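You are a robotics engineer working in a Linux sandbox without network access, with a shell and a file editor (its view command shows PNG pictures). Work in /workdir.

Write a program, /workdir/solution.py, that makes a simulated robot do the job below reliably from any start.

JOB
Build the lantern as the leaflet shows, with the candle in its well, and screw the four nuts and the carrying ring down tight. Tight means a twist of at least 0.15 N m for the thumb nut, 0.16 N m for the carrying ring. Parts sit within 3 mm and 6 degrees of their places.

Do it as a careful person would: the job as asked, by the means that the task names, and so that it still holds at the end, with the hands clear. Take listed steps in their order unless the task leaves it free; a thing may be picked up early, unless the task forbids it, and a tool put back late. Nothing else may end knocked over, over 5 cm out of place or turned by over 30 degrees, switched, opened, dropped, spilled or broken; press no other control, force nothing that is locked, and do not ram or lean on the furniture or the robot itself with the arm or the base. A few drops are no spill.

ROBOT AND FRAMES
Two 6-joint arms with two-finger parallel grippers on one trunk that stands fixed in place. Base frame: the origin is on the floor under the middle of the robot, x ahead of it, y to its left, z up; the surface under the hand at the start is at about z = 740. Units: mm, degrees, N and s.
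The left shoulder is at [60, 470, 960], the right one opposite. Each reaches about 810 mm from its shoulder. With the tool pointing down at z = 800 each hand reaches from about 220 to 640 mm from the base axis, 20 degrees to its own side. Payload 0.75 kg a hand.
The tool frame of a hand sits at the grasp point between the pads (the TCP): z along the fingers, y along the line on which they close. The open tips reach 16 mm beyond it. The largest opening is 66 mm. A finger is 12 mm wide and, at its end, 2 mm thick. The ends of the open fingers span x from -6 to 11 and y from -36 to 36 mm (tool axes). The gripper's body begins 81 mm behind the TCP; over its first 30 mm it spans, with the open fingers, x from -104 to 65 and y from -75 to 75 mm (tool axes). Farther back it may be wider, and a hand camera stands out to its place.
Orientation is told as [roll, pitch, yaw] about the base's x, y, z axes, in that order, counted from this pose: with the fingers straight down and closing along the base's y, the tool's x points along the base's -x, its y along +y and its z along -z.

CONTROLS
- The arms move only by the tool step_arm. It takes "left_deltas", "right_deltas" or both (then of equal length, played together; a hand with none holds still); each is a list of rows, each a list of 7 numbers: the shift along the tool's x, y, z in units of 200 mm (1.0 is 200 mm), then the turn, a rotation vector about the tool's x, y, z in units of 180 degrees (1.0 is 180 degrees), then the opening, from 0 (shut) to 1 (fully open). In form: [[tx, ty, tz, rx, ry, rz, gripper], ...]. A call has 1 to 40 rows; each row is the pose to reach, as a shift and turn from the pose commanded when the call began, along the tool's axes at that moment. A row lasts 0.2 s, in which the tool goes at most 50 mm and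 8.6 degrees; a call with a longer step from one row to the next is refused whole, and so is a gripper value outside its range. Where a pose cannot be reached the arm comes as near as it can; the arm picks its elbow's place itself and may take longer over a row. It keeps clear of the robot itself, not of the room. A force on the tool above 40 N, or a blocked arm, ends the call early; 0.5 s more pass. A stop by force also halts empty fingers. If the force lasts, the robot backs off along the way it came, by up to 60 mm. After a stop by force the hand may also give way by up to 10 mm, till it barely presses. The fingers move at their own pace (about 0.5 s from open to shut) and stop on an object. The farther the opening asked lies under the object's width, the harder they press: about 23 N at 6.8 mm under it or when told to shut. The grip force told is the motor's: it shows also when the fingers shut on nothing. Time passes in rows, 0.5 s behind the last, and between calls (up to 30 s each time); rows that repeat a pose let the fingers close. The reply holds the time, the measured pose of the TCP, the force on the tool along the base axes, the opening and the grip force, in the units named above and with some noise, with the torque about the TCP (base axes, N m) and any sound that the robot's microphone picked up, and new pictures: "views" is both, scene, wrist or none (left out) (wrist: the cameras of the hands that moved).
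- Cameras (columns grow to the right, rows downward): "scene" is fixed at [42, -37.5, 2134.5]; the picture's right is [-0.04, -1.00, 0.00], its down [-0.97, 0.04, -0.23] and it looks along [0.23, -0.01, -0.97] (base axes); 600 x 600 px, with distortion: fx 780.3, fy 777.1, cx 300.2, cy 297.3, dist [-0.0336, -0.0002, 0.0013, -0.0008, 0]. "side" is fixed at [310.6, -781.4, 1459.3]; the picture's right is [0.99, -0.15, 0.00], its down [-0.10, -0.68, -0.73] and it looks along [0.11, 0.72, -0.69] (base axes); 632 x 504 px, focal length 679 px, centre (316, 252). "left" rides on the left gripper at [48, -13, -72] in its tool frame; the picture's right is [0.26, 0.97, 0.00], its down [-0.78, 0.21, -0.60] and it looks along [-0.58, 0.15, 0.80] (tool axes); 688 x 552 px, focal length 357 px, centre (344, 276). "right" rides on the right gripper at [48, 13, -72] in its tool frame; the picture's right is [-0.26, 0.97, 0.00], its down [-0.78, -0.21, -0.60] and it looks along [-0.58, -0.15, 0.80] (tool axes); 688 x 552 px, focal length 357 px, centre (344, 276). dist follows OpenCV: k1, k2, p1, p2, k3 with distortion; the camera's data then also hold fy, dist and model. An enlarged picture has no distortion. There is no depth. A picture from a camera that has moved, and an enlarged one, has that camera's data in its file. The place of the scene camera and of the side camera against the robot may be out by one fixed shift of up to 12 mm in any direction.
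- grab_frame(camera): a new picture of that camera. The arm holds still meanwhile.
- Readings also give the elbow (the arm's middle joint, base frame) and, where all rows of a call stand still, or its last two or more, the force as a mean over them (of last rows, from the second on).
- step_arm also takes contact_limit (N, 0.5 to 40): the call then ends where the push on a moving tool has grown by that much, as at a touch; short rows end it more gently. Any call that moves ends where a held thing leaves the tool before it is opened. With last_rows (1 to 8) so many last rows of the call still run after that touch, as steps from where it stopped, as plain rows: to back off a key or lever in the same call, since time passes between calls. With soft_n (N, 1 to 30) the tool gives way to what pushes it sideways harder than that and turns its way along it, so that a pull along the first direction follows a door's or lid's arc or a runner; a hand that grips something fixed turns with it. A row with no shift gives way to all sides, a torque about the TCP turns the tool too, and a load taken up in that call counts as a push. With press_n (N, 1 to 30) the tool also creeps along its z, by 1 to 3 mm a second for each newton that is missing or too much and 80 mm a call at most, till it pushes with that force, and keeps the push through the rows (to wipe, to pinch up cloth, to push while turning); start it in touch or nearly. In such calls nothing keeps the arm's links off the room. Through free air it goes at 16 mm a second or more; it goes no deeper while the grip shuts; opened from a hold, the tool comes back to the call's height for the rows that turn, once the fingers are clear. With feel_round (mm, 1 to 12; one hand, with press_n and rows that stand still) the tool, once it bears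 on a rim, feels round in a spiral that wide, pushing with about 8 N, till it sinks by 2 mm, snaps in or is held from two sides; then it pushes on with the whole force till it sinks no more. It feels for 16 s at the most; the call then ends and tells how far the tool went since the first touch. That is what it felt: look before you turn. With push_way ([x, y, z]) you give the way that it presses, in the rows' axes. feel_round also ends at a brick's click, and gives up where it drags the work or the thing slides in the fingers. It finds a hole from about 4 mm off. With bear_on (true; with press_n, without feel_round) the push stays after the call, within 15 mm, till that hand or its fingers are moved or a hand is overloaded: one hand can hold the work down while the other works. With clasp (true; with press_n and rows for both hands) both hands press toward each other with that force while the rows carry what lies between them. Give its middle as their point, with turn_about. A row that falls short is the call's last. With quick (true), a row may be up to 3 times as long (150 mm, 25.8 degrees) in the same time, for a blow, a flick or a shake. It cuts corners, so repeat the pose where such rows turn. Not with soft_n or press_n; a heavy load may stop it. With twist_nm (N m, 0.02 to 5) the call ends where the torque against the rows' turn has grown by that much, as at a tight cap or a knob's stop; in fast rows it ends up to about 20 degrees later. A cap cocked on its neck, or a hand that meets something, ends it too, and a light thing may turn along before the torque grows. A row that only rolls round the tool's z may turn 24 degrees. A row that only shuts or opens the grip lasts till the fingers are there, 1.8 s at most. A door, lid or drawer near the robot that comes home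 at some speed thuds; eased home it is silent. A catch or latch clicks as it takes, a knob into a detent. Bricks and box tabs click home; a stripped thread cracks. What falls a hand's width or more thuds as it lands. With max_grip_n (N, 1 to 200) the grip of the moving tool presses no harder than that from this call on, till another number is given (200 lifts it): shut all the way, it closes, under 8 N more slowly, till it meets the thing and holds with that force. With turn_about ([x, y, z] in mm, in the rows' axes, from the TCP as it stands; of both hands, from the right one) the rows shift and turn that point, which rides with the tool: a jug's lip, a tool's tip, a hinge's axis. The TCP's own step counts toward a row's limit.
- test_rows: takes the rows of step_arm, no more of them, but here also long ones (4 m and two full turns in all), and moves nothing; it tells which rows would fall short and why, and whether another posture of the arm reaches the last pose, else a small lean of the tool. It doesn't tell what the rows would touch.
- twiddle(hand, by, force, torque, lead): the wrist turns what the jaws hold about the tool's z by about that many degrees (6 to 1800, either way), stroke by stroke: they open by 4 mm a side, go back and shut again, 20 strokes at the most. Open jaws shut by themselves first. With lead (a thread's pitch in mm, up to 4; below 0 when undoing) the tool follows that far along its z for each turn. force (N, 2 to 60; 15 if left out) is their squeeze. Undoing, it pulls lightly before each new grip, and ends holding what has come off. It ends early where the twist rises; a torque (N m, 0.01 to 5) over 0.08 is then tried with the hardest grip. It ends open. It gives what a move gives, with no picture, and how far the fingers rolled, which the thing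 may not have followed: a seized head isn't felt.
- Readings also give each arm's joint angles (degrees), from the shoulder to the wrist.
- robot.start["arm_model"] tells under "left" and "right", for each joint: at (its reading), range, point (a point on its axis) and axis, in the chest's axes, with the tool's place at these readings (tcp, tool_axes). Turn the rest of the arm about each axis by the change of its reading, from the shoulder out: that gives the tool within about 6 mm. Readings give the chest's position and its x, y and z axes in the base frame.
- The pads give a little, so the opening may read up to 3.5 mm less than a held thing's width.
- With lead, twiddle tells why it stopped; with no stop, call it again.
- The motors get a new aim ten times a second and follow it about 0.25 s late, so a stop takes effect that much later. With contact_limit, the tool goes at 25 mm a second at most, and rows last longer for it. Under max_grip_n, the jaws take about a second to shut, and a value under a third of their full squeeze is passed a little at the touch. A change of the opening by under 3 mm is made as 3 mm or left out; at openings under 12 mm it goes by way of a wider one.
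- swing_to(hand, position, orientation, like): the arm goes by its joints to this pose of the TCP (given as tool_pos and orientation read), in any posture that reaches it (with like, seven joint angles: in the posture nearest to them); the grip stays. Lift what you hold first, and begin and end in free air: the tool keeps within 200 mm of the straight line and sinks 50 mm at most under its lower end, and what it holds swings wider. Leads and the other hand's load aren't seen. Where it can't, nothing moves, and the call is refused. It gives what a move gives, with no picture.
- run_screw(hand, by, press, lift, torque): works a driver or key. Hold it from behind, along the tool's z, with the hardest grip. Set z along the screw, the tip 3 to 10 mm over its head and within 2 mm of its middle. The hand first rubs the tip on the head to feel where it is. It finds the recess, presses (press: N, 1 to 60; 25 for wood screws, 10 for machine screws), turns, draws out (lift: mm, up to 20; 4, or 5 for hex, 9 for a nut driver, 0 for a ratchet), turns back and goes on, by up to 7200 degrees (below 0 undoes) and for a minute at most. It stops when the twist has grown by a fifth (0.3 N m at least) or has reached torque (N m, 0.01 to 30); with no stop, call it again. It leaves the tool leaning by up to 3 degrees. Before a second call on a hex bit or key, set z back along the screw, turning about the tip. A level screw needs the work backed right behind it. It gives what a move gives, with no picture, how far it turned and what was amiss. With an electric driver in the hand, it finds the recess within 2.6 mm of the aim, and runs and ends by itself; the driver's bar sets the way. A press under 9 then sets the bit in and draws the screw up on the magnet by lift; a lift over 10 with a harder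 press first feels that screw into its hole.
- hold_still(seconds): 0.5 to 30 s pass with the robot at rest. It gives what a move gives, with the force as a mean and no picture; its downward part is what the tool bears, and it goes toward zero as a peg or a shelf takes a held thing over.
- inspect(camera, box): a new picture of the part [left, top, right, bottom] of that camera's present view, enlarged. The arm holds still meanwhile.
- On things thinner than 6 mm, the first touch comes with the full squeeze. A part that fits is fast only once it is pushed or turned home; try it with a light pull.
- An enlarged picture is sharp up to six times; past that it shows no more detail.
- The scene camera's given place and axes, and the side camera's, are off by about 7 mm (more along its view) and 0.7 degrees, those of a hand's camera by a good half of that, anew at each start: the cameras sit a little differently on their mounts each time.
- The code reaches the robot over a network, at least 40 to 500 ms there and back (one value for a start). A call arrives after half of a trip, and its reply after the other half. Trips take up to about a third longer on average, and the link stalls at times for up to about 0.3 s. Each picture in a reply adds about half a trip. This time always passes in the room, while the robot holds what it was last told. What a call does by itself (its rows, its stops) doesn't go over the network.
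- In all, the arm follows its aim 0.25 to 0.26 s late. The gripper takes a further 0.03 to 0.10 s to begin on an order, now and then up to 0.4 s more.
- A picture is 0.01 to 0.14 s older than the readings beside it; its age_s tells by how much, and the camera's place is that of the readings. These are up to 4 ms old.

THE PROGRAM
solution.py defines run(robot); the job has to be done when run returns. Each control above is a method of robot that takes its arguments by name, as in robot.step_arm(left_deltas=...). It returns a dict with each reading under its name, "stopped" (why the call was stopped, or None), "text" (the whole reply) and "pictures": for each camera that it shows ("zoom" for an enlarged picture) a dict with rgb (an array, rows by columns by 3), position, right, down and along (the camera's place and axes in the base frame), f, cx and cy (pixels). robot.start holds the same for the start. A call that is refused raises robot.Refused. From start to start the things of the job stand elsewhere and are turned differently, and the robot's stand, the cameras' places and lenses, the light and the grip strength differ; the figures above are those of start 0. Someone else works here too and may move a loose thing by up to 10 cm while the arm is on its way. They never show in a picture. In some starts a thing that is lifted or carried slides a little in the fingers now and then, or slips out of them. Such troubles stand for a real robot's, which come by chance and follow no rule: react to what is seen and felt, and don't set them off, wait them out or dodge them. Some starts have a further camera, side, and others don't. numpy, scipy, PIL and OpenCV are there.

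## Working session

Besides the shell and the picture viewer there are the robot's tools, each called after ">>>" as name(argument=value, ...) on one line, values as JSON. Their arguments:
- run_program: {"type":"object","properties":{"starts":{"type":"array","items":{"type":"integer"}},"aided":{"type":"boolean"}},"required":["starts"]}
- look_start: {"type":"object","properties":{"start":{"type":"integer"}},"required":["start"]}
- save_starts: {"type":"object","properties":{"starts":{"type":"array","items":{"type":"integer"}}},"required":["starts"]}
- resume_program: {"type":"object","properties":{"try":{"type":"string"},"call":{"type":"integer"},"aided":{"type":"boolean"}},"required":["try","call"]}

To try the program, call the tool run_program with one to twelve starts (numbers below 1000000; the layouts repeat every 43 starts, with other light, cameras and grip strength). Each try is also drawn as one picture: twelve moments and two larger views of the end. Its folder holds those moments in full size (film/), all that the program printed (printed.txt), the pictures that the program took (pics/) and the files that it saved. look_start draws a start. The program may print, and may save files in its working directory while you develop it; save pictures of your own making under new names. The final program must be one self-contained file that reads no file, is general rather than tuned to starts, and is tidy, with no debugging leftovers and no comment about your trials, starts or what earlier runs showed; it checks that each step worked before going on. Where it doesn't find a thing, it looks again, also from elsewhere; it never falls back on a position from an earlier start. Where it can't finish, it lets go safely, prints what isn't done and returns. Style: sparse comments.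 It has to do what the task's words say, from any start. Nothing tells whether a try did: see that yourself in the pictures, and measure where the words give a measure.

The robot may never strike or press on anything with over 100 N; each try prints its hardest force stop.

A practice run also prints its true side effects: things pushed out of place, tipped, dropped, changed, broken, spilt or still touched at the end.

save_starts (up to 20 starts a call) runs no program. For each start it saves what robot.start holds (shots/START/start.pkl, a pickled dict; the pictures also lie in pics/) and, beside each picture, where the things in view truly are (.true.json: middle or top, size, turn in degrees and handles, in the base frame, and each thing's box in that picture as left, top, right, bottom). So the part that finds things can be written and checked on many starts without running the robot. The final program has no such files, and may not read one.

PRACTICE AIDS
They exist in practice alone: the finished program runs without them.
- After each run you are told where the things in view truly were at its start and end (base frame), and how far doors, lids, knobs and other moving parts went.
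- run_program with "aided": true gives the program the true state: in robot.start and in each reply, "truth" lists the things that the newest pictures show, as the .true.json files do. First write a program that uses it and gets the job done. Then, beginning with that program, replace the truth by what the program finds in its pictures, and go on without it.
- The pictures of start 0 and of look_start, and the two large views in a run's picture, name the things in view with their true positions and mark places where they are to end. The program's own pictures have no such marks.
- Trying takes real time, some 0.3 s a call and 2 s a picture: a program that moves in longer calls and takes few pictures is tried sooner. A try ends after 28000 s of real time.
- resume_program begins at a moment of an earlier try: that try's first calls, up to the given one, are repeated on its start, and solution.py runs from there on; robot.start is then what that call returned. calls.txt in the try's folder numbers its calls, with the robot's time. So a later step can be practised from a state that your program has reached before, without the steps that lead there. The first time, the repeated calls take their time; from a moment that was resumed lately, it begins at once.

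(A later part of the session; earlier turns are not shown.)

```bash
cd /workdir && cat dev/lg && W=230 dev/lg 038_start82 100 330 -s
```

```text
#!/bin/bash
# lg RUN [from] [to] [-s]: log without step lines (or with, -s), between call numbers
awk -v a=${2:-0} -v b=${3:-99999} -v s=$4 '/^#[0-9]/{n=substr($1,2)+0; if(s&&n>=a&&n<=b){$2="";print}; next} /! stops so far/{next} n>=a&&n<=b{ sub(/^ +/,""); print (s?"":n" ") $0}' /workdir/runs/$1/log.txt | sed -E 's/, /,/g; s/\.0([],])/\1/g' | cut -c1-${W:-200}
#101  R 27r [-141.6,456,-222.3,-2.8,-32.1,-176.9,66] -> t155.0 [127.9,-656.5,1115.9] [-6.7,-6.9,-20.1] F[0.9,-0.6,1.4] M[-0.08,0.01,-0.03] gap 66.1 g0.1
#102  L 30r [169.3,-672.7,-6.7,6,12.1,-32.7,66] -> t161.7 [198.5,-25.6,999.9] [1.7,1.1,52.9] F[1.6,-5.9,1.7] M[0.11,0.08,-0.02] gap 66.1 g0.1
LOOK l v103 base:0.92/117
DISCOVER nut False [0,0,6]
IDENTIFY nut True [186,34,746] lean 180 v103 nut:0.64/73 true [184,32,746] z740.0 y-135 t0
DISCOVER nut True [186,34,746] nut:0.64/73
> examine nut
#104  L 20r [-21.7,63,4.8,-15.5,8.5,126.4,66] -> t168.8 [166.7,30.5,996.8] [-2.3,14.4,-74.1] F[0.5,-3.7,-0.5] M[-0.09,-0.04,-0.03] gap 66.1 g0.0
LOOK l v105 base:0.96/133 roof:0.86/271
IDENTIFY nut False [195,25,750] lean 90 v105 true [184,32,746] z740.0 y-135 t0
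#106  L 24r [-2.9,-4.8,-3.9,39.7,-11.2,-146,66] -> t176.2 [161.1,27.4,1003.1] [-6.6,15,75.9] F[0.2,-3.4,-0.7] M[0.12,0.01,0.02] gap 66.1 g0.1
LOOK l v107 base:1.00/35
IDENTIFY nut False [193,34,750] lean 90 v107 true [184,32,746] z740.0 y-135 t0
#108  L 26r [-549.8,151.9,-291,-17.8,-20.6,56.6,66] -> t184.0 [128,659.5,1116.1] [6.3,-6,19.9] F[0.7,1,0.6] M[0.1,-0.05,0.02] gap 66.1 g0.1
#109  R 26r [203.3,581.3,-9.2,-10.2,2.9,-96,66] -> t189.9 [147.6,-47.5,1031.6] [1.7,2.9,75.4] F[0.3,-0.5,1.9] M[-0.08,0.05,0.02] gap 66.1 g0.1
LOOK r v110 base:0.96/25 roof:0.92/13
IDENTIFY nut False [186,34,746] lean 180 v110 true [184,32,746] z740.0 y-135 t0
#111  R 19r [-21.7,-103.2,-10.8,17.7,-10.8,-119.1,66] -> t194.7 [250.5,-50.7,1026.9] [-12.3,4.4,-165.4] F[2,3.5,1.7] M[-0.06,0.01,-0.02] gap 66.1 g0.1
LOOK r v112 roof:1.00/47
IDENTIFY nut True [186,33,746] lean 0 v112 nut:0.80/56 true [184,32,746] z740.0 y-135 t0
CHECKPOINT 112 t194.7 prep
> make_room
> search 
> ferry nut
PLAN nut right cost 2.6 tilt 22/22 camz -0.37 w20.5 spot [0,0,7] to [245,-172,740]
#113  R 10r [-14.3,-86.1,264.5,-7.1,-23.2,47.7,38.5] -> t202.5 [222.5,85.9,792.8] [3,-23.7,149.2] F[-1.4,-3.5,1.4] M[-0.08,-0.01,0.02] gap 38.0 g0.0
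LOOK r v114 nut:0.95/56 | at [218.4,96.4,746.5] y0 true [217,96,746] z740.0 y153 t0
#115  R 3r [8.7,-3.9,21.3,0.9,-0.2,-0.3,38.5] -> t204.1 [224.4,91.6,772.5] [1.6,-24,149] F[-0.1,-1.2,1.6] M[-0.04,-0.01,0.05] gap 38.0 g0.0
#116  R 4r [3.6,5.6,7.3,-1.1,0.1,0.2,38.5] -> t205.5 [221.2,86.3,764.7] [2.9,-24,149] F[0.3,0.3,2] M[0.01,-0.04,0.02] gap 38.2 g0.2
#117  R 2r [-3,-5.9,-8.8,1.4,0.2,-0.1,38.5] -> t206.5 [221.3,86.5,764.7] [3,-23.9,148.6] F[-2.2,-2.4,-0.4] M[-0.06,0.08,0.01] gap 38.0 g0.1
#118  R 2r [-1.4,-3,-6.4,0.8,-0.2,-0.7,38.5] -> t207.6 [223.8,89.3,767.4] [2.2,-23.6,148.9] F[-0.6,1,-0.6] M[0,0.02,0.01] gap 38.0 g0.0
#119  R 2r [0,0,0,0,0,0,0] -> t208.8 [224.1,90.2,769.2] [2,-23.7,149] F[-1.01,-2.13,0.03] M[0.01,-0.05,-0.01] gap 19.8 g33.4
#120  R 3r [-8.6,2.2,-22.2,-0.4,0.1,0.4,0] -> t210.0 [222.5,86.5,783.3] [3.3,-23.6,148.7] F[0.4,1.3,-2.3] M[0.08,-0.04,-0.03] gap 19.8 g33.2
> set_down right nut 
#121  R 11r [142.5,220.7,-47.3,11.7,-1.6,28.3,0] -> t212.9 [243.1,-173.2,795.6] [1.7,-25.2,118.7] F[0.4,0.2,0.7] M[-0.05,0.07,0.06] gap 19.8 g33.2
LOOK r v122 nut:0.90/49 | at [243.3,-168.7,776.7] y-30 true [239,-169,777] z770.0 y123 t1
#123  R 4r [14.6,-1.8,21.9,0.3,-0.2,0.3,0] -> t214.6 [246.5,-175.3,769.1] [1.6,-25.3,118.3] F[0.2,0.1,0.9] M[-0.03,0.04,0] gap 19.8 g33.2
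#124  R 6r [1.8,1.9,4.6,-0.2,0.4,-0.2,0] -> t216.4 [245.8,-176.3,765.2] [1.8,-25.1,118.3] F[-0.3,-1,5.7] M[-0.01,-0.06,-0.05] gap 19.8 g32.7
#125  R 1r [-1.5,-0.8,-0.9,-0,-0.2,-0.1,0] -> t217.2 [245.7,-176.3,765.2] [1.9,-25.1,118] F[-0.2,-1.5,4.1] M[0.06,-0.09,-0.02] gap 19.8 g32.9
#126  R 2r [0,0,0,0,0,0,34.5] -> t218.5 [245.6,-176.5,764.7] [2,-25.1,118] F[-0.88,-1.24,1.23] M[0.01,-0.07,-0.05] gap 34.7 g0.0
#127  R 3r [-15.9,-2.5,-34.5,0.8,-0.2,-0.1,34.5] -> t219.7 [244.1,-178,795] [2.8,-25,118.1] F[-1.1,1.5,-1.5] M[0,-0.01,-0.03] gap 34.7 g0.1
LOOK r v128 roof:1.00/17 nut:0.80/56 | at [245.2,-172.2,746.5] y-30 true [242,-173,746] z740.0 y123 t0
> ferry nut
PLAN nut right cost 2.7 tilt 22/22 camz -0.37 w20.5 spot [0,0,7] to [389,-232,740]
#129  R 17r [-181.5,-48.7,91.9,-25.5,1.8,-55.1,38.5] -> t225.0 [193.8,27.4,797.2] [1.4,-24.1,179] F[-0.8,0,1.5] M[-0.07,-0.04,0.05] gap 38.9 g0.1
LOOK r v130 nut:0.73/56 | at [185.8,32.8,746.5] y0 true [184,32,746] z740.0 y-135 t0
#131  R 3r [8.6,0.1,24.2,0.2,-0.5,-0.1,38.5] -> t226.7 [191,26.5,771.5] [0.9,-24.6,179.1] F[0.6,0.5,1.3] M[-0.06,-0.01,0.02] gap 38.9 g0.1
#132  R 3r [0.9,-1.9,0.7,0,-0.1,-0.3,38.5] -> t227.9 [190.4,25.2,767.5] [1.5,-24.8,178.9] F[-1.1,-4.2,1.2] M[0.04,-0.01,0] gap 38.9 g0.0
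#133  R 2r [0,0,0,0,0,0,0] -> t229.1 [190.5,25.7,767.3] [1.4,-24.8,179.1] F[-1.74,-3.71,0.9] M[0.04,-0.04,-0.05] gap 19.8 g32.9
#134  R 3r [-11,0.3,-29.2,0.5,0.6,-0.1,0] -> t230.4 [189.8,23,782.8] [2.2,-25.2,179.1] F[0.7,1.5,-2.7] M[0.05,-0.02,-0.02] gap 19.8 g32.8
> set_down right nut 
#135  R 19r [182.9,260.6,-69.5,24.5,-2,55.2,0] -> t231.9 [193.5,8.4,808.2] [8.9,-26.9,175.6] F[0.9,2,0.3] M[-0.03,0.01,-0.03] gap 18.5 g33.3
! stopped in row 5 (right hand): the arm was blocked; the commanded pose is now the measured one
TROUBLE the arm was stopped on its way
> recover
> free_hands
> put_back right nut
#136  R 3r [-11.2,2.8,-26.5,0.6,0.4,-0.1,0] -> t233.7 [192.4,4.3,821.6] [10.1,-27.3,175.3] F[0.2,2,-2.5] M[0.07,0.03,-0.03] gap 18.5 g33.2
> set_down right nut 
#137  R 13r [70.5,71.5,27.9,18.1,-0.4,24.6,0] -> t237.0 [249.9,-68,791.1] [1,-25,148.8] F[0.6,1.7,0] M[-0.03,0.02,0.09] gap 18.5 g32.9
LOOK r v138 nut:0.32/47! | at [249.4,-62.9,771.4] y-30 true [246,-64,770] z756.0 y-178 t41
#139  R 4r [8.5,1.6,20.7,-0.5,0.3,0.2,0] -> t239.0 [245.1,-68.6,769.6] [1.6,-24.9,148.4] F[-0.3,-1.5,5.4] M[0.02,-0.04,-0.04] gap 18.5 g32.7
#140  R 6r [5.7,-0.7,3.3,-0.2,0.6,-0.1,0] -> t240.8 [245.1,-68.7,769.3] [1.7,-24.8,148.9] F[-1.9,-3.2,13.9] M[-0.04,0.13,0.06] gap 18.5 g33.0
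#141  R 1r [-3.7,-0.7,-4.9,0.2,-0.3,-0.2,0] -> t241.6 [245.1,-68.7,769.2] [1.7,-24.8,148.8] F[-0.8,-0.3,5] M[0.03,0,-0.01] gap 18.5 g32.5
#142  R 2r [0,0,0,0,0,0,34.5] -> t242.8 [245.2,-68.8,769.2] [1.8,-24.7,148.9] F[-0.56,-0.81,1.49] M[0.04,-0.05,-0.02] gap 34.6 g0.1
#143  R 3r [-16.6,-1.9,-37.2,0.8,0.1,-0.4,34.5] -> t244.1 [244.6,-72.3,799.2] [2.6,-24.5,148.7] F[0.9,1.2,-2.4] M[0.07,-0.03,-0.02] gap 34.6 g0.1
LOOK r v144 nut:0.39/56! | at [242.9,-62.9,746.5] y-30 true [240,-65,749] z735.0 y-177 t47
IDENTIFY nut True [247,-69,750] lean 90 v144 nut:0.62/37 true [240,-65,749] z735.0 y-177 t47
DISCOVER nut True [247,-69,750] nut:0.62/37
TROUBLE the nut is not where it was
> make_room
> search 
> ferry nut
PLAN nut right cost 6.7 tilt 35/43 camz -0.68 w20.5 spot [-0,-1,7] to [390,-233,741]
#145  R 19r [8.1,-5.8,11.1,-11.2,44.9,95.8,38.5] -> t254.9 [251.7,-66.8,795.5] [2.4,37.2,57.7] F[-0.3,-2.4,1.2] M[-0.04,0.06,-0.02] gap 38.5 g0.0
LOOK r v146 roof:1.00/23 nut:0.36/39! | at [247.3,-68.8,749.5] y147 true [240,-65,749] z735.0 y-177 t47
IDENTIFY nut False [242,-63,746] lean 0 v146 nut:0.55/40! true [240,-65,749] z735.0 y-177 t47
IDENTIFY nut False [242,-63,746] lean 0 v146 nut:0.57/40! true [240,-65,749] z735.0 y-177 t47
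DISCOVER nut False [230,-59,750] nut:0.57/40!
IDENTIFY nut False [242,-63,746] lean 0 v146 nut:0.55/40! true [240,-65,749] z735.0 y-177 t47
IDENTIFY nut False [242,-63,746] lean 0 v146 nut:0.53/40! true [240,-65,749] z735.0 y-177 t47
DISCOVER nut False [235,-74,750] nut:0.53/40!
TROUBLE the nut is not where it was
> recover
> free_hands
#147  R 32r [650.7,-212,75.4,-12.7,-33,77.7,38.5] -> t272.6 [126.6,-659.2,1117.9] [-6.6,-6.4,-19.7] F[0.2,-1.2,1.5] M[0.08,0,0] gap 38.5 g0.1
> make_room
> search 
IDENTIFY nut False [237,-68,746] lean 0 v151 nut:0.43/54! true [240,-65,749] z735.0 y-177 t47
IDENTIFY nut False [237,-68,746] lean 0 v152 nut:0.53/55!(s16) true [240,-65,749] z735.0 y-177 t47
DISCOVER nut False [248,-52,750] nut:0.53/55!(s16)
IDENTIFY nut False [241,-63,746] lean 0 v153 nut:0.49/55!(s15) true [240,-65,749] z735.0 y-177 t47
DISCOVER nut False [238,-76,750] nut:0.49/55!(s15)
IDENTIFY nut False [249,-70,750] lean 90 v159 nut:0.52/64! true [240,-65,749] z735.0 y-177 t47
IDENTIFY nut False [240,-62,746] lean 180 v160 nut:0.49/77! true [240,-65,749] z735.0 y-177 t47
DISCOVER nut False [249,-66,750] nut:0.49/77!
IDENTIFY nut False [245,-66,750] lean 90 v161 nut:0.45/64! true [240,-65,749] z735.0 y-177 t47
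IDENTIFY nut False [248,-69,750] lean 90 v162 nut:0.57/65! true [240,-65,749] z735.0 y-177 t47
IDENTIFY nut False [243,-64,746] lean 0 v163 nut:0.49/59! true [240,-65,749] z735.0 y-177 t47
DISCOVER nut False [243,-64,746] nut:0.49/59!
#168  R 22r [121.7,520.6,14.1,-10.3,3.7,-84.2,66] -> t306.8 [193.6,-137.2,1025.3] [1.6,3,64.3] F[0,0.6,0.9] M[-0.07,-0.01,0] gap 66.1 g0.1
LOOK r v169 base:0.94/419 roof:0.99/165
IDENTIFY nut True [243,-62,750] lean 90 v169 nut:0.73/62 true [240,-65,749] z735.0 y-177 t47
DISCOVER nut True [243,-62,750] nut:0.73/62
> examine nut
#170  R 5r [-82.3,1,7.4,-0.1,14.2,-1.1,66] -> t310.8 [225.4,-65.2,1011.4] [1.8,17.4,65.7] F[-1.7,-4,-1.6] M[0.06,-0.02,-0.01] gap 66.1 g0.1
LOOK r v171 base:0.88/306 roof:0.99/110
IDENTIFY nut False [239,-62,746] lean 180 v171 nut:0.59/75! true [240,-65,749] z735.0 y-177 t47
#172  R 24r [19.2,-69.3,6.3,40.7,-11.1,-144.9,66] -> t318.4 [281.1,-107.9,1001.7] [-8.6,10.1,-146.2] F[2.5,3,1.3] M[-0.06,0.05,-0.02] gap 66.1 g0.1
LOOK r v173 roof:1.00/55
IDENTIFY nut True [241,-63,750] lean 90 v173 nut:0.61/64 true [240,-65,749] z735.0 y-177 t47
> ferry nut
PLAN nut right cost 6.5 tilt 35/43 camz 0.68 w20.5 spot [-0,-1,7] to [390,-233,741]
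#174  R 13r [-43.6,-19.2,210.6,5.8,-40.2,63.3,38.5] -> t327.0 [246.8,-70.9,798.8] [1.7,-38.1,153.4] F[-1.3,-2.6,0.2] M[-0.04,-0.01,0.04] gap 38.0 g0.1
LOOK r v175 nut:0.34/56! | at [241.1,-63.1,749.5] y65 true [240,-65,749] z735.0 y-177 t47
IDENTIFY nut False [248,-67,750] lean 90 v175 nut:0.45/75! true [240,-65,749] z735.0 y-177 t47
IDENTIFY nut False [247,-67,750] lean 90 v175 nut:0.44/75! true [240,-65,749] z735.0 y-177 t47
IDENTIFY nut False [240,-61,746] lean 180 v175 nut:0.43/72! true [240,-65,749] z735.0 y-177 t47
DISCOVER nut False [240,-61,746] nut:0.43/72!
IDENTIFY nut False [248,-67,750] lean 90 v175 nut:0.44/75! true [240,-65,749] z735.0 y-177 t47
IDENTIFY nut False [242,-64,750] lean 90 v175 nut:0.46/74! true [240,-65,749] z735.0 y-177 t47
DISCOVER nut False [240,-49,746] nut:0.46/74!
TROUBLE the nut is not where it was
> recover
> free_hands
#176  R 33r [-75,590.6,-333.5,68.4,11.5,162.7,38.5] -> t351.0 [127.4,-658.8,1113.6] [-6.2,-6.6,-19.7] F[0.1,-2.1,1.1] M[0.09,0.02,0.02] gap 38.0 g0.0
> make_room
> search 
IDENTIFY nut False [243,-63,746] lean 0 v180 nut:0.53/55!(s15) true [240,-65,749] z735.0 y-177 t47
DISCOVER nut False [240,-53,750] nut:0.53/55!(s15)
IDENTIFY nut False [241,-62,746] lean 0 v181 nut:0.49/55!(s15) true [240,-65,749] z735.0 y-177 t47
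DISCOVER nut False [241,-62,746] nut:0.49/55!(s15)
IDENTIFY nut False [240,-63,746] lean 180 v187 nut:0.44/77! true [240,-65,749] z735.0 y-177 t47
IDENTIFY nut False [243,-65,746] lean 0 v188 nut:0.47/59! true [240,-65,749] z735.0 y-177 t47
IDENTIFY nut False [243,-63,750] lean 90 v189 nut:0.42/62! true [240,-65,749] z735.0 y-177 t47
DISCOVER nut False [243,-63,750] nut:0.42/62!
IDENTIFY nut False [242,-65,746] lean 0 v190 nut:0.51/59! true [240,-65,749] z735.0 y-177 t47
IDENTIFY nut False [246,-64,746] lean 180 v191 nut:0.52/77! true [240,-65,749] z735.0 y-177 t47
IDENTIFY nut False [245,-67,750] lean 90 v192 nut:0.51/65! true [240,-65,749] z735.0 y-177 t47
DISCOVER nut False [245,-67,750] nut:0.51/65!
#197  R 22r [131.9,521.4,12.3,-10.2,4,-85.6,66] -> t387.9 [191.2,-135,1025.3] [1.6,3.1,65.1] F[0.3,0.4,0.6] M[-0.06,0.03,0.01] gap 66.1 g0.0
LOOK r v198 base:0.94/394 roof:0.99/155
IDENTIFY nut True [243,-65,746] lean 180 v198 nut:0.60/75 true [240,-65,749] z735.0 y-177 t47
DISCOVER nut True [243,-65,746] nut:0.60/75
> examine nut
#199  R 5r [-79.2,-5.1,10.2,-0.3,14.1,-0.1,66] -> t392.1 [225.4,-64.5,1007.2] [2,17.6,65.7] F[-2.8,-3.8,-1.8] M[0.1,0,-0.01] gap 66.1 g0.2
LOOK r v200 base:0.92/299 roof:0.99/109
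IDENTIFY nut False [243,-64,750] lean 90 v200 nut:0.41/66! true [240,-65,749] z735.0 y-177 t47
#201  R 19r [-2.2,-99.2,-41.1,17.4,-9.8,-119.1,66] -> t398.8 [325.9,-91,1032.5] [0.8,-3.1,-175.1] F[3.2,4.2,1.2] M[-0.09,0.04,0] gap 66.1 g0.1
LOOK r v202 base:0.95/66 roof:0.99/164
IDENTIFY nut False [243,-64,750] lean 90 v202 nut:0.58/71! true [240,-65,749] z735.0 y-177 t47
#203  R 30r [-250.9,546.1,-69.5,-9.9,-11.7,-153.7,66] -> t407.6 [125.4,-660.3,1115.5] [-6.1,-6.6,-19.7] F[-0.1,-1.7,2] M[0.02,-0.03,0.02] gap 66.1 g0.1
#204  L 28r [170.5,-640.3,-10.5,13.4,0.2,91.1,66] -> t413.9 [192,2.1,1022.7] [-2.5,0.1,-71.1] F[1,-5.1,1.4] M[0.08,0.02,-0.01] gap 66.1 g0.2
LOOK l v205 base:0.97/269 roof:0.95/263
IDENTIFY nut True [244,-65,750] lean 90 v205 nut:0.65/63 true [240,-65,749] z735.0 y-177 t47
> ferry nut
PLAN nut right cost 3.0 tilt 0/0 camz 0.00 w20.5 spot [-0,-1,5] to [335,-175,750]
#206  L 27r [639.1,148.6,-108.2,-14.3,-0.2,-90.8,66] -> t428.8 [127.7,659.2,1119.7] [6.6,-6.3,19.7] F[1.1,1.3,2] M[-0.07,0.04,-0.04] gap 66.1 g0.1
#207  R 30r [125.1,622.8,241.3,-3.3,9.2,13.5,38.5] -> t435.5 [245,-78.1,790.3] [-3.1,1,-34] F[0.5,0.4,1.2] M[-0.06,0.04,0] gap 38.0 g0.2
LOOK r v208 roof:1.00/44 nut:0.50/62 | at [243.4,-64.9,749.6] y-129 true [240,-65,749] z735.0 y-177 t47
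TROUBLE the nut has moved
> make_room
> search 
> ferry nut
PLAN nut right cost 1.4 tilt 16/0 camz 0.00 w20.5 spot [-0,-1,8] to [335,-175,750]
#209  R 6r [0.2,4.2,-4.5,-0.9,17.1,6.5,38.5] -> t444.5 [247.6,-73.9,793.1] [-3.5,17.7,-41.6] F[0.8,0.3,0.3] M[-0.05,0.02,0.05] gap 38.0 g0.1
LOOK r v210 board:0.64/14! roof:1.00/27 nut:0.37/63! | at [243.4,-64.9,749.6] y-129 true [240,-65,749] z735.0 y-177 t47
IDENTIFY nut False [242,-64,746] lean 180 v210 nut:0.43/72! true [240,-65,749] z735.0 y-177 t47
DISCOVER nut False [248,-51,750] nut:0.43/72!
IDENTIFY nut False [242,-61,746] lean 0 v210 nut:0.48/46! true [240,-65,749] z735.0 y-177 t47
DISCOVER nut False [242,-61,746] nut:0.48/46!
TROUBLE the nut is not where it was
> recover
> free_hands
#211  R 29r [-182.8,-540.3,-370.3,5.9,-26,-19.7,38.5] -> t457.6 [128,-659,1117.5] [-6.2,-6.5,-20] F[1.1,-1.2,2.9] M[-0.08,-0.05,0.03] gap 38.0 g0.1
> make_room
> search 
IDENTIFY nut False [241,-62,746] lean 0 v215 nut:0.46/54! true [240,-65,749] z735.0 y-177 t47
DISCOVER nut False [241,-62,746] nut:0.46/54!
IDENTIFY nut False [237,-68,746] lean 0 v216 nut:0.51/55!(s14) true [240,-65,749] z735.0 y-177 t47
DISCOVER nut False [237,-68,746] nut:0.51/55!(s14)
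IDENTIFY nut False [244,-66,750] lean 90 v222 nut:0.44/64! true [240,-65,749] z735.0 y-177 t47
IDENTIFY nut False [243,-66,746] lean 0 v223 nut:0.46/59! true [240,-65,749] z735.0 y-177 t47
IDENTIFY nut False [246,-65,750] lean 90 v224 nut:0.57/65! true [240,-65,749] z735.0 y-177 t47
DISCOVER nut False [246,-65,750] nut:0.57/65!
IDENTIFY nut False [250,-71,750] lean 90 v225 nut:0.42/64! true [240,-65,749] z735.0 y-177 t47
IDENTIFY nut False [241,-62,746] lean 180 v226 nut:0.48/77! true [240,-65,749] z735.0 y-177 t47
DISCOVER nut False [240,174,811] nut:0.48/77!
#231  R 22r [127.8,520.1,18.8,-9.7,3.9,-85.1,66] -> t489.6 [186.2,-134.1,1021] [1.7,3.2,65] F[0,-0.9,0.9] M[-0.02,0,0.02] gap 66.1 g0.0
LOOK r v232 base:0.93/376 roof:0.98/163
IDENTIFY nut False [244,-64,746] lean 180 v232 nut:0.59/76! true [240,-65,749] z735.0 y-177 t47
IDENTIFY nut True [246,-61,746] lean 180 v232 nut:0.70/76 true [240,-65,749] z735.0 y-177 t47
DISCOVER nut True [246,-61,746] nut:0.70/76
> examine nut
#233  R 5r [-84.2,-8.7,6.8,-0.2,14,-0.1,66] -> t495.4 [229,-64.6,1008.2] [2,17.6,65.2] F[-2.1,-3.5,-1.2] M[0.07,-0.07,-0.01] gap 66.1 g0.1
LOOK r v234 base:0.91/311 roof:0.99/106
IDENTIFY nut False [239,-62,746] lean 180 v234 nut:0.60/72! true [240,-65,749] z735.0 y-177 t47
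#235  R 19r [-4.7,-97.6,-41,17.4,-9.8,-119.3,66] -> t502.0 [329,-88.2,1033] [1,-3.1,-175] F[3.4,3.5,0.8] M[-0.02,0.05,0.01] gap 66.1 g0.0
LOOK r v236 base:0.96/75 roof:1.00/165
IDENTIFY nut False [243,-64,750] lean 90 v236 nut:0.53/72! true [240,-65,749] z735.0 y-177 t47
#237  R 30r [-254.2,548.8,-67.6,-9.8,-11.5,-153.7,66] -> t510.9 [127.2,-661.1,1115.2] [-6.2,-6.4,-19.7] F[0.3,-1.2,1.9] M[0.02,0.05,-0.01] gap 66.1 g0.0
#238  L 27r [167,-639.9,-14.4,14.2,0.2,90.5,66] -> t517.0 [192.8,7.2,1023.6] [-2.4,0.1,-71] F[1.2,-4.1,1.7] M[0.08,0.05,0.02] gap 66.1 g0.1
LOOK l v239 base:0.95/276 roof:0.95/260
IDENTIFY nut True [245,-64,750] lean 90 v239 nut:0.68/65 true [240,-65,749] z735.0 y-177 t47
> ferry nut
PLAN nut right cost 2.3 tilt 16/16 camz -0.28 w20.5 spot [-0,-1,8] to [299,-151,750]
#240  L 26r [634.8,148.1,-107.4,-14.3,-0.2,-90.6,66] -> t531.5 [127.8,658.4,1115.5] [6.6,-6.3,19.7] F[0.6,1.7,1.6] M[-0.06,0.05,-0.03] gap 66.1 g0.1
#241  R 35r [129.4,625.4,237.6,39.4,7.4,174.3,38.5] -> t539.2 [241.5,-72.2,791.7] [2.3,-18.3,159.3] F[0.3,0.6,0.6] M[-0.05,0.05,0.01] gap 38.0 g0.0
LOOK r v242 nut:0.38/76! | at [244.5,-64.4,749.5] y-110 true [240,-65,749] z735.0 y-177 t47
IDENTIFY nut False [247,-64,750] lean 90 v242 nut:0.42/76! true [240,-65,749] z735.0 y-177 t47
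DISCOVER nut False [248,-52,750] nut:0.42/76!
IDENTIFY nut False [249,-67,750] lean 90 v242 nut:0.59/39! true [240,-65,749] z735.0 y-177 t47
IDENTIFY nut False [242,-64,746] lean 0 v242 nut:0.44/55! true [240,-65,749] z735.0 y-177 t47
IDENTIFY nut False [242,-64,746] lean 180 v242 nut:0.45/76! true [240,-65,749] z735.0 y-177 t47
DISCOVER nut False [242,-64,746] nut:0.45/76!
TROUBLE the nut is not where it was
> recover
> free_hands
#243  R 34r [-9.3,602.6,-320.4,-39,-8.3,-174,38.5] -> t561.3 [128.7,-658.8,1117.9] [-6.7,-6.4,-19.8] F[1.3,-1.1,1.4] M[0.1,-0.02,0.03] gap 38.0 g0.0
> make_room
> search 
IDENTIFY nut False [237,-68,746] lean 0 v247 nut:0.53/55! true [240,-65,749] z735.0 y-177 t47
IDENTIFY nut False [242,-62,746] lean 0 v248 nut:0.49/55!(s15) true [240,-65,749] z735.0 y-177 t47
DISCOVER nut False [243,-66,750] nut:0.49/55!(s15)
IDENTIFY nut False [244,-64,746] lean 0 v249 nut:0.44/55! true [240,-65,749] z735.0 y-177 t47
DISCOVER nut False [230,-69,750] nut:0.44/55!
IDENTIFY nut False [243,-65,750] lean 90 v255 nut:0.49/65! true [240,-65,749] z735.0 y-177 t47
IDENTIFY nut False [244,-66,746] lean 0 v256 nut:0.47/59! true [240,-65,749] z735.0 y-177 t47
DISCOVER nut False [250,-77,750] nut:0.47/59!
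IDENTIFY nut False [250,-71,750] lean 90 v257 nut:0.45/65! true [240,-65,749] z735.0 y-177 t47
IDENTIFY nut False [244,-63,750] lean 90 v258 nut:0.39/64! true [240,-65,749] z735.0 y-177 t47
DISCOVER nut False [241,-62,750] nut:0.39/64!
#263  R 22r [130.8,521.5,12.7,-10.4,3.6,-85.2,66] -> t595.8 [192.7,-132.7,1022.3] [1.6,3.2,64.5] F[-0.5,0.8,0.8] M[-0.04,0,0] gap 66.1 g0.0
LOOK r v264 base:0.94/405 roof:0.99/150
IDENTIFY nut True [243,-62,750] lean 90 v264 nut:0.70/63 true [240,-65,749] z735.0 y-177 t47
DISCOVER nut True [243,-62,750] nut:0.70/63
> examine nut
#265  R 5r [-79.1,-2.6,5.1,-0.1,14,-0.8,66] -> t600.2 [226.3,-64.5,1009.7] [1.9,17.8,65.7] F[-3.3,-2.8,-1.4] M[0.04,-0.05,0.02] gap 66.1 g0.1
LOOK r v266 base:0.91/303 roof:0.99/112
IDENTIFY nut False [239,-62,746] lean 180 v266 nut:0.55/58! true [240,-65,749] z735.0 y-177 t47
#267  R 24r [20.1,-69.2,5.7,41.1,-11.1,-144.8,66] -> t608.0 [281.3,-110.6,1002.8] [-8.7,10.3,-146.2] F[1.5,3,0.5] M[-0.03,0.08,-0.03] gap 66.1 g0.1
LOOK r v268 roof:0.98/57
IDENTIFY nut False [243,-64,750] lean 90 v268 nut:0.58/72! true [240,-65,749] z735.0 y-177 t47
#269  R 35r [-402.3,332.7,-248.6,4.2,-27.9,-123.7,66] -> t618.3 [130,-660.6,1117.5] [-6.4,-6.5,-19.5] F[0.4,-1.8,1.1] M[-0.05,-0.06,0.03] gap 66.1 g0.2
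#270  L 27r [168.4,-638.6,-20.4,14.2,0.2,90.8,66] -> t624.4 [191.1,5.7,1026.6] [-2.3,-0.1,-71.2] F[1.3,-3.2,2] M[0.07,0,-0.02] gap 66.1 g0.1
LOOK l v271 base:0.96/281 roof:0.95/264
IDENTIFY nut True [244,-65,750] lean 90 v271 nut:0.73/63 true [240,-65,749] z735.0 y-177 t47
> ferry nut
PLAN nut right cost 2.4 tilt 0/0 camz 0.00 w20.5 spot [-0,-1,8] to [386,-226,750]
#272  L 26r [635.8,148.1,-105.8,-14.3,0,-90.8,66] -> t639.1 [125.8,661.3,1115.4] [7,-6.3,19.7] F[-0.2,1,1.1] M[0.01,-0.04,0] gap 66.1 g0.0
#273  R 30r [126.8,621.1,244.1,-3.1,8.9,15.4,38.5] -> t645.7 [244.5,-76,788.6] [-3.1,1,-36.1] F[0.2,0.7,1.2] M[-0.05,0.02,0.04] gap 38.0 g0.1
LOOK r v274 roof:1.00/50 nut:0.40/62! | at [243.9,-64.8,749.5] y-125 true [240,-65,749] z735.0 y-177 t47
IDENTIFY nut False [239,-62,746] lean 0 v274 nut:0.48/54! true [240,-65,749] z735.0 y-177 t47
DISCOVER nut False [248,-51,750] nut:0.48/54!
IDENTIFY nut False [242,-63,750] lean 90 v274 nut:0.44/59! true [240,-65,749] z735.0 y-177 t47
DISCOVER nut False [242,-63,750] nut:0.44/59!
TROUBLE the nut is not where it was
> recover
> free_hands
#275  R 29r [-242.7,-557.7,-307,3.8,-9.2,-15.6,38.5] -> t659.4 [125.6,-659.3,1120.1] [-6.9,-6.5,-19.9] F[0.8,-2.6,1.5] M[-0.07,0.02,0.01] gap 38.0 g0.0
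> make_room
> search 
IDENTIFY nut False [237,-68,746] lean 0 v279 nut:0.43/54! true [240,-65,749] z735.0 y-177 t47
DISCOVER nut False [237,-68,746] nut:0.43/54!
IDENTIFY nut False [243,-62,746] lean 0 v280 nut:0.49/55!(s16) true [240,-65,749] z735.0 y-177 t47
DISCOVER nut False [243,-62,746] nut:0.49/55!(s16)
IDENTIFY nut False [242,-61,746] lean 180 v286 nut:0.45/77! true [240,-65,749] z735.0 y-177 t47
IDENTIFY nut False [246,-66,750] lean 90 v287 nut:0.44/77! true [240,-65,749] z735.0 y-177 t47
IDENTIFY nut False [246,-66,750] lean 90 v288 nut:0.51/63! true [240,-65,749] z735.0 y-177 t47
DISCOVER nut False [246,-66,750] nut:0.51/63!
IDENTIFY nut False [243,-65,750] lean 90 v289 nut:0.46/65! true [240,-65,749] z735.0 y-177 t47
IDENTIFY nut False [248,-68,750] lean 90 v290 nut:0.52/64! true [240,-65,749] z735.0 y-177 t47
IDENTIFY nut False [243,-64,750] lean 90 v291 nut:0.42/64! true [240,-65,749] z735.0 y-177 t47
DISCOVER nut False [243,-64,750] nut:0.42/64!
#296  R 22r [126.6,522.9,12.9,-10.5,3.5,-85,66] -> t695.6 [189.9,-132.6,1024.5] [1.6,2.9,64.7] F[-0.4,0.9,2.1] M[-0.1,0.05,-0.01] gap 66.1 g0.0
LOOK r v297 base:0.94/392 roof:0.99/149
IDENTIFY nut True [243,-63,750] lean 90 v297 nut:0.63/63 true [240,-65,749] z735.0 y-177 t47
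DISCOVER nut True [243,-63,750] nut:0.63/63
> examine nut
#298  R 5r [-79.8,-4.6,6.9,-0.2,14.3,-0.6,66] -> t699.7 [226.8,-65.9,1006.7] [2.1,17.9,65.7] F[-1.9,-3.8,-1.5] M[0.05,-0.08,0.03] gap 66.1 g0.1
LOOK r v299 base:0.91/304 roof:0.99/113
IDENTIFY nut False [239,-61,746] lean 180 v299 nut:0.56/72! true [240,-65,749] z735.0 y-177 t47
#300  R 24r [20.1,-68.2,3.3,41.3,-10.9,-144.8,66] -> t707.3 [281.4,-110.1,1005.1] [-8.6,10.3,-146.2] F[1.8,3,1] M[-0.04,0.05,-0.01] gap 66.1 g0.0
LOOK r v301 roof:0.98/57
IDENTIFY nut False [242,-63,750] lean 90 v301 nut:0.59/64! true [240,-65,749] z735.0 y-177 t47
#302  R 35r [-402.7,333.5,-246.7,4.2,-27.8,-123.7,66] -> t717.1 [130,-658.3,1118.4] [-6.5,-6.6,-19.6] F[1,-0.9,1.4] M[-0.05,-0.04,-0.01] gap 66.1 g0.0
#303  L 27r [168,-640.9,-23.9,14.4,-0,90.8,66] -> t723.2 [189.4,4.2,1030.9] [-2.4,-0.4,-71.1] F[0.8,-2.1,2.2] M[0.09,0.02,0.03] gap 66.1 g0.1
LOOK l v304 base:0.95/282 roof:0.97/267
IDENTIFY nut True [240,-62,746] lean 0 v304 nut:0.68/56 true [240,-65,749] z735.0 y-177 t47
> move_base
#305  L 21r [33.7,357,94.5,25.7,9.4,-128.1,27.5] -> t732.8 [513.6,149.9,918.9] [-0.9,24.8,58.9] F[-0.6,-0.3,0.6] M[0.03,0.03,-0.06] gap 28.1 g0.0
LOOK l v306 base:0.89/223 | at [468.4,86.4,818.4] y13 true [467,83,819] z740.0 y103 t0
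#307  R 30r [-34.5,749.8,114.6,-10.9,31.3,55,27.5] -> t739.9 [427.7,10.4,919.5] [-3.7,21.6,-77.4] F[0.8,0.4,1.8] M[0,0.05,-0.01] gap 28.1 g0.1
LOOK r v308 base:0.95/168 | at [468.3,86.1,818.4] y13 true [467,83,819] z740.0 y103 t0
LOOK l v309 base:0.93/223 | at [468.3,86.3,818.4] y13 true [467,83,819] z740.0 y103 t0
#310  L 4r [-13.7,5.8,39.5,-0.5,-0.5,0.4,27.5] -> t741.8 [509.2,149.5,881.1] [-0.6,24.3,58.9] F[1.2,-0.1,0.7] M[0.04,0.07,-0.04] gap 28.1 g0.0
#311  L 2r [6.7,-2.3,-12.7,1.6,0.2,0.6,27.5] -> t742.9 [508,148.8,879] [-0.6,24.6,59] F[6.5,-2.3,0] M[0.04,0.06,-0.04] gap 28.1 g0.1
#312  L 2r [-0.1,-1.8,-3.9,0.6,-0.5,0,27.5] -> t743.9 [509.5,149.5,882.7] [-1.2,24.2,58.8] F[4.1,-1.4,-2] M[0.01,0.05,-0.02] gap 28.1 g0.1
#313  R 2r [10.9,-2.4,-10.2,-0.8,0.6,-0.5,27.5] -> t745.0 [434.1,8.1,879.3] [-3.4,22.2,-78.3] F[2.8,2,-0.6] M[-0.05,0.03,0.02] gap 28.1 g0.0
#314  R 2r [2.7,-0.6,-2.8,-0.3,0.1,-0.8,27.5] -> t746.0 [432.4,10.5,880.8] [-3,22.1,-77.7] F[-0.2,-1.4,-0.9] M[0.05,-0.02,-0.04] gap 28.1 g0.0
#315  R 2r [-3.9,0.6,1.6,0.3,0.1,0.7,27.5] -> t747.0 [431.8,10.3,880.3] [-3.4,22.4,-77.7] F[4.6,4.5,-0.5] M[-0.08,0,0.01] gap 28.1 g0.1
#316  L 2r [0,0,0,0,0,0,0] -> t748.2 [509.8,149.7,883.4] [-1.3,24,58.8] F[1.47,-1.12,-0.29] M[-0.14,-0.04,0.07] gap 5.2 g33.1
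#317  R 2r [0,0,0,0,0,0,0] -> t749.5 [431.9,10.3,880.4] [-3.3,22.5,-77.7] F[3.23,3.63,-0.03] M[0.02,0,0.06] gap 5.0 g33.1
#318  L 35r [85.3,109.5,47.4,-0.9,0,-2.8,0] -> t757.1 [368.8,120.8,885.3] [-0.9,23.7,61] F[0.4,-0.2,-0.1] M[0.04,0.15,-0.05] gap 5.2 g33.2
#319  L 1r [-1.7,-1.6,-1.5,0.2,0,-0.2,0] -> t758.0 [369.2,121.2,884.7] [-0.9,23.9,61.2] F[0.2,-0.8,-0.1] M[0.18,0.07,-0.11] gap 5.2 g32.8
#320  L 1r [0.3,-0.4,-2.3,0.3,-0.2,0.1,0] -> t758.8 [369.3,121.3,884.6] [-0.9,23.9,61.3] F[-0.9,1.4,-0.3] M[-0.09,0.05,0.03] gap 5.2 g32.8
#321  L 2r [0,0,0,0,0,0,27.5] -> t760.0 [369.3,121.4,884.6] [-0.8,23.9,61.2] F[-1.65,1.23,-0.43] M[-0.05,-0.07,0.07] gap 27.2 g0.1
#322  R 1r [-1.5,0.7,1,-0.4,-0.3,0.4,0] -> t760.8 [297.4,-19.7,880.4] [-3.1,21.9,-77] F[-1.5,-2.6,1.6] M[0.07,0.05,-0.03] gap 5.0 g33.5
#323  R 2r [0,0,0,0,0,0,27.5] -> t762.1 [297.6,-19.8,880.3] [-3,21.8,-76.9] F[-0.92,-1.46,0.47] M[0.05,0.01,-0.02] gap 27.0 g0.0
#324  L 4r [23,-1,-51.9,0.8,0.2,0.6,27.5] -> t763.5 [370.4,122.8,929.5] [-0.5,23.3,61.3] F[0.5,0.7,-1.5] M[-0.08,-0.06,0.02] gap 27.2 g0.0
LOOK l v325 base:0.89/217 | at [330.5,56.4,818.5] y16 true [329,54,819] z740.0 y106 t0
LOOK r v326 roof:0.98/162 base:0.96/181 | at [330.3,56.4,818.5] y16 true [329,54,819] z740.0 y106 t0
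CHECKPOINT 326 t763.5 prep
> install post
> search 
PLAN post right cost 4.1 tilt 22/22 camz 0.37 w22 spot [0,0,78] to [268,90,759]
#327  L 24r [-245.9,465.2,-320.4,-14.9,-31,39.9,27.5] -> t769.7 [127,659.4,1113.2] [5.7,-7.1,19.7] F[0.8,1.5,1.6] M[0.07,-0.05,-0.01] gap 27.2 g0.1
#328  R 15r [-158.5,84.3,-31.5,28.8,1.5,-70.6,40] -> t773.4 [419.5,-152,904.7] [0.9,25,0.4] F[0.8,0.7,1.2] M[-0.04,0.04,-0.01] gap 40.0 g0.0
LOOK r v329 base:1.00/45 roof:0.98/162 post:0.95/58 | at [413.5,-147.4,809.9] y0 true [410,-150,810] z750.0 y0 t0
#330  R 5r [-21.2,0.3,50.9,0.3,-0.1,0.1,40] -> t775.5 [417.4,-153.4,849.5] [0.8,25,0.5] F[0.3,0.3,0.8] M[-0.03,0.05,0.03] gap 40.0 g0.0
```

```bash
cd /workdir && cat dev/src/70_hands.py
```

```text
# ---------------------------------------------------------------- seeing and handling

BIG = ("base", "rack", "board", "roof")
SMALL = ("candle", "cowl", "nut", "ring")


class Moved(Trouble):
    """A part is not where it was planned to be taken."""


class Lost(Trouble):
    """A part is not to be found."""


class Hands:
    """Looking, travelling, taking and letting go."""

    def __init__(self, robot):
        self.robot, self.world = robot, World()
        self.arms = [Arm(robot, self.world, hand) for hand in SIDE]
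        self.base = self.world.one("base")
        self.cameras = {name: Frame(self.world, View(picture).told, None, (7, 7, 12, 0.7, 0.7, 0.7))
                        for name, picture in robot.start["pictures"].items() if name not in SIDE}
        self.front, self.area, self.places = 170.0, AREA, None

    def sight(self, name):
        def enlarge(box):
            return View(self.robot.inspect(camera=name, box=box)["pictures"]["zoom"])
        return Sight(self.world, View(self.robot.grab_frame(camera=name)["pictures"][name]), self.cameras[name], enlarge)

    def look(self, arm, *wanted, wary=True):
        """Corrects the estimate by a picture of the hand's camera. Returns the bodies that were seen."""
        world, view, camera, seen = self.world, arm.picture(), arm.camera, []
        marks = [b for b in world.bodies if b.kind in BIG and b.parent is None]
        apart = [b for b in wanted if b not in marks]
        if max(np.sqrt(np.diag(b.doubt_in(camera))[:3]).max() for b in marks[:2]) > 6:
            world.measure(view, camera, [b for mark in marks for b in mark.load()], noise=ROUGH_NOISE, least=0.45)
        for body in sorted(marks, key=lambda b: b in wanted):
            group = [b for b in body.load() if b.kind != "pane" and not any(map(b.under, apart))]
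            if world.measure(view, camera, group if body is self.base else [body], wary=wary and body in wanted).good:
                seen.append(body)
        for body in apart:
            edge_on = body.kind == "pane" and abs(unit(camera.p - body.middle) @ body.T[:3, 1]) < 0.3
            group = [b for b in body.load() if b is body or b not in apart]
            if world.measure(view, camera, group, 0.5, wary and body is apart[-1],
                             noise=EDGE_ON_NOISE if edge_on else FIT_NOISE).good:
                seen.append(body)
        return seen

    def eyes(self, arm, body):
        """This hand and one that stands by, the one that sees the body better first."""
        eyes = [arm] + [other for other in self.arms if other is not arm and not other.parked]
        return eyes[::-1] if body.kind == "pane" else eyes

    def sees(self, arm, body):
        seen = False
        for eye in self.eyes(arm, body):
            seen |= body in self.look(eye, body, wary=not seen)
        return seen

    def stand_by(self, arm, point, facing, weight):
        """Brings the free hand to where it sees a point from the side, best along facing, clear of the working arm."""
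        other = next(other for other in self.arms if other is not arm)
        self.park(other)
        relief, lens = Relief(self.world, walls=arm.skin()), other.camera.local
        ray, options = lens[:3, :3] @ unit((0, -0.25, 1)), []
        for toward in range(0, 360, 12):
            for tilt in (22, 32, 42):
                R = rot(toward * Z) @ rot(-tilt * Y) @ TOOL_DOWN
                askew = weight * (1 - abs(R @ ray @ facing)) ** 2
                options += [(askew + far / 60, pose(point - R @ (lens[:3, 3] + far * ray), R))
                            for far in (230, 270, 310, 360) if askew < 4.3]
        costs, poses = map(np.array, zip(*options))
        costs = costs + 0.5 * other.strain(poses) + 3 * self.world.obstructed(point, poses[:, :3] @ lens[:, 3], arm.held, arm)
        for q in other.solve(poses[np.argsort(costs)[:np.isfinite(costs).sum()]]):
            if relief.room(other.skin(q), 40) > 25:
                path = other.curve(route(other, q, Relief(self.world), 1050))
                if all(relief.room(other.skin(at), 30) > 10 for at in path):
                    return other.play(path + path[-1:])

    def park(self, *arms):
        arms = [arm for arm in arms if not arm.parked]
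        if arms:
            relief = Relief(self.world) if self.world.bodies else None
            play({arm: arm.curve(route(arm, PARKED, relief, 1050) if relief else [raised(arm, arm.T, 1060), PARKED])
                  for arm in arms})

    def travel(self, arm, T, alone=True):
        if alone:
            self.park(*(other for other in self.arms if other is not arm))
        floor = 1050 if arm.q[0] < -30 else 0
        path = arm.curve(route(arm, arm.solve(T), Relief(self.world), floor))
        if arm.play(path + path[-1:]):
            raise Trouble("the arm was stopped on its way")

    def peer(self, arm, point, distance=290, roll=0, body=None):
        """Brings a hand to where its camera shows a point above the fingers. Tells whether there is such a pose."""
        toward, lens = np.degrees(np.arctan2(*(point - shoulder(arm.hand))[1::-1])), arm.camera.local
        ray, options = lens[:3, :3] @ unit((0, -0.3, 1)), []
        for yaw in range(-150, 151, 30):
            for tilt in range(-15, 50, 15):
                R = rot(tilt * np.cross(-Z, heading(toward))) @ rot((0, 0, toward + yaw)) @ TOOL_DOWN
                options += [(abs(yaw - roll) / 25 + abs(far - distance) / 40, pose(point - R @ (lens[:3, 3] + far * ray), R))
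                            for far in range(distance - 40, distance + 200, 40)]
        costs, poses = map(np.array, zip(*options))
        costs = costs + arm.strain(poses) + np.where(poses[:, 2, 3] < 1000, np.inf, 0)
        if body:
            costs += 5 * self.world.obstructed(point, poses[:, :3] @ lens[:, 3], body)
        if np.isfinite(costs.min()):
            arm.opening = MAX_GAP
            self.travel(arm, poses[costs.argmin()])
        return np.isfinite(costs.min())

    def nearest_arms(self, point):
        return sorted(self.arms, key=lambda arm: norm(point - shoulder(arm.hand)))

    def best_arm(self, point):
        return min(self.arms, key=lambda arm: arm.strain(upright(arm, point)))

    def calibrate(self, arm):
        """Learns how the arm's readings are out, from views of the parts with the wrist in several postures."""
        marks = [b for b in self.world.bodies if b.kind in BIG]
        point = (self.base.p + min(marks, key=lambda b: norm(b.p - shoulder(arm.hand))).p) / 2
        for roll in (-90, 0, 90):
            self.peer(arm, point, 330, roll)
            arm.sight_fingers(arm.picture())
            self.look(arm)

    def discover(self, sight, bodies):
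        """Looks for the lost ones of some bodies in a picture: in seats that they were near, on the table, in other seats."""
        world, given_up = self.world, set()
        for body in bodies:
            if not body.found and body.kind not in given_up:
                body.tumbled = any(b.tumbled for b in world.parts[body.kind] if b.seat is None)
                last, ways, areas, relief = body.T, ways_to_rest(body.kind)[:1], [self.area], None
                if body.tumbled:
                    ways, relief = ways_to_rest(body.kind), Relief(world, world.parts["leaflet"])
                    areas.insert(0, np.clip(body.p[:2] + np.outer((-1, 1), (90, 90)), *self.area))
                seats = [s for s in world.slots.get(body.kind, []) + world.seats.get(body.kind, [])
                         if self.places is not None and s.empty]
                near = [s for s in seats if norm(s.T[:3, 3] - body.p) < 30 or min(s.T[2, 3], body.p[2]) > TABLE + 130]
                if not (sight.finds_in(body, near) or any(sight.discover(body, ways, area, relief) for area in areas)
                        or sight.finds_in(body, [s for s in seats if s not in near])):
                    body.local = last
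                    given_up.add(body.kind)
        return all(body.found for body in bodies)

    def hand_sight(self, arm):
        if self.base.found:
            self.look(arm)
        return Sight(self.world, arm.view if self.base.found else arm.picture(), arm.camera)

    def sights(self, body):
        """Pictures that may show a lost body: of the fixed cameras, of where it was, and of all the table."""
        last = body.middle
        for name in self.cameras:
            self.park(*self.arms)
            yield self.sight(name)
        points = sorted(grid((240, -520), (660, 460), 190).reshape(-1, 3), key=lambda point: norm(point - last))
        points = sorted(points[:6], key=lambda p: p[1]) + sorted(points[6:], key=lambda p: p[1])
        if self.places is not None:
            below = np.r_[last[:2], Relief(self.world).height(last, 0) + 10]
            for arm, roll in product(self.nearest_arms(last), (0, 150)):
                if self.peer(arm, below, roll=roll):
                    yield self.hand_sight(arm)
        for roll in (0, 120):
            for point in points:
                arm = self.nearest_arms(point)[0]
                if self.peer(arm, point, roll=roll):
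                    yield self.hand_sight(arm)
            body.tumbled = body.kind not in BIG

    def examine(self, body):
        """Makes sure from near by that a body has been found, and how it lies."""
        seen, ways = body.T, ways_to_rest(body.kind)
        if len(ways) == 1:
            return True
        for arm, roll in product(self.nearest_arms(body.p), (0, 150)):
            body.rest(seen)
            if self.peer(arm, body.middle, 220, roll, body):
                if self.hand_sight(arm).identifies(body, ways, Relief(self.world, [body, self.world.one("leaflet")])):
                    return True
        body.forget()
        return False

    def search(self, bodies):
        """Looks for lost things until all are found."""
        lost = [body for body in bodies if not body.found]
        for sight in self.sights(lost[0]) if lost else ():
            before = [body.T for body in lost]
            self.discover(sight, lost)
            for body, T in zip(lost, before):
                if body.found and body.tumbled and body.parent is None and not self.examine(body):
                    body.local = T
            lost = [body for body in lost if not body.found]
            if not lost:
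                return
        if lost:
            raise Lost(f"the {lost[0].kind} was not found")

    def map_table(self):
        """The places between the parts, and in front of them, where something may be set down."""
        P = np.vstack([apply(b.T, b.shape.points) for b in self.world.bodies if b.kind != "leaflet"])[:, :2]
        self.area = np.maximum(P.min(0) - 130, (max(self.front - 10, 172), AREA[0][1])), np.minimum(P.max(0) + 130, AREA[1])
        P = np.vstack([P, P * (0, 1)])
        planes = ConvexHull(P).equations
        places = grid((max(self.front + 35, 225), AREA[0][1]), AREA[1], 12).reshape(-1, 3)
        self.places = places[(places[:, :2] @ planes[:, :2].T + planes[:, 2]).max(1) < -20]

    def read_grooves(self, post, view, camera, bonus, noise=FIT_NOISE):
        """Turns a post's estimate to where its grooves fit best."""
        others = [post.local @ flat(0, 0, 0, yaw) for yaw in (90, 180, 270)]
        if self.world.prefer(view, camera, post, others, bonus, noise):
            post.put(post.local, post.parent, (1, 1, 0.3, 0.2, 0.2, 1.5))

    def set_down(self, arm, body, target):
        """Stands a held body on the table."""
        self.travel(arm, shifted(target, 25 * Z) @ inv(body.local))
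        self.check_hold(arm, body)
        body.slacken(2)
        self.look(arm, body)
        T = target @ inv(body.local)
        arm.move(shifted(T, 3 * Z), step=10)
        arm.sway(T, PAD, (1, 2), (0, 0), rows=2, lead_in=arm.line(T, 2))
        self.let_go(arm, body, arm.width + 14)
        body.rest(level(body.T, ways_to_rest(body.kind)), 3, 4)
        self.confirm(arm, body)

    def approach(self, arm, body, T, alone=True):
        """Brings a hand to T, over a body, and makes sure that the body is still there."""
        before = body.T
        self.travel(arm, T, alone)
        body.nudge(1.5, 1.5)
        self.confirm(arm, body)
        if body.kind == "post" and lean_of(body.T) < 30:
            self.read_grooves(body, arm.view, arm.camera, 3)
        if body.kind == "nut" and body.parent is None and body.tumbled:
            if self.world.prefer(arm.view, arm.camera, body, [body.local @ pose(13 * Z, rot(180 * Y))], 3, ROUGH_NOISE):
                body.rest(body.T)
        if norm(body.p - before[:3, 3]) > 12 or norm(rotvec(inv(before) @ body.T)) > 12:
            raise Moved(f"the {body.kind} has moved")

    def reach_for(self, move, body):
        goal = body.T @ move.taken
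        move.arm.opening = move.opening
        self.approach(move.arm, body, shifted(goal, standoff(body, body.T, goal) * Z))

    def confirm(self, arm, body):
        """Makes sure that a body is at or near its estimate."""
        if not self.sees(arm, body):
            sight = Sight(self.world, arm.view, arm.camera)
            if body is not self.base:
                body.forget()
            found = sight.track(body) if body.found else self.discover(sight, [body])
            raise (Moved if found else Trouble)(f"the {body.kind} is not where it was")

    def close_on(self, move, body):
        arm, goal = move.arm, body.T @ move.taken
        arm.move(shifted(goal, 4 * Z), step=18)
        arm.move(goal, step=3)
        arm.settle(goal, PAD, 1.5, 2)
        arm.shut(move.width)
        if not arm.gripping:
            body.nudge(5, 5)
            raise Trouble(f"the {body.kind} was not grasped")
        body.pinch, body.tumbled = move.held, True
        body.square(arm.tool)

    def lift(self, arm, body):
        arm.move(shifted(arm.T, (34 if body.kind in ("pane", "post") else 22) * Z), step=15)
        self.check_hold(arm, body)

    @staticmethod
    def check_hold(arm, body):
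        if not arm.gripping:
            raise Trouble(f"the {body.kind} is not in the fingers")

    def let_go(self, arm, body, opening):
        """Eases off, opens and draws the hand up."""
        arm.play([arm.q], free=False)
        body.attach(None)
        arm.grip(min(opening, MAX_GAP))
        arm.move(shifted(arm.T, standoff(body, body.T, arm.T) * Z), step=15)
```

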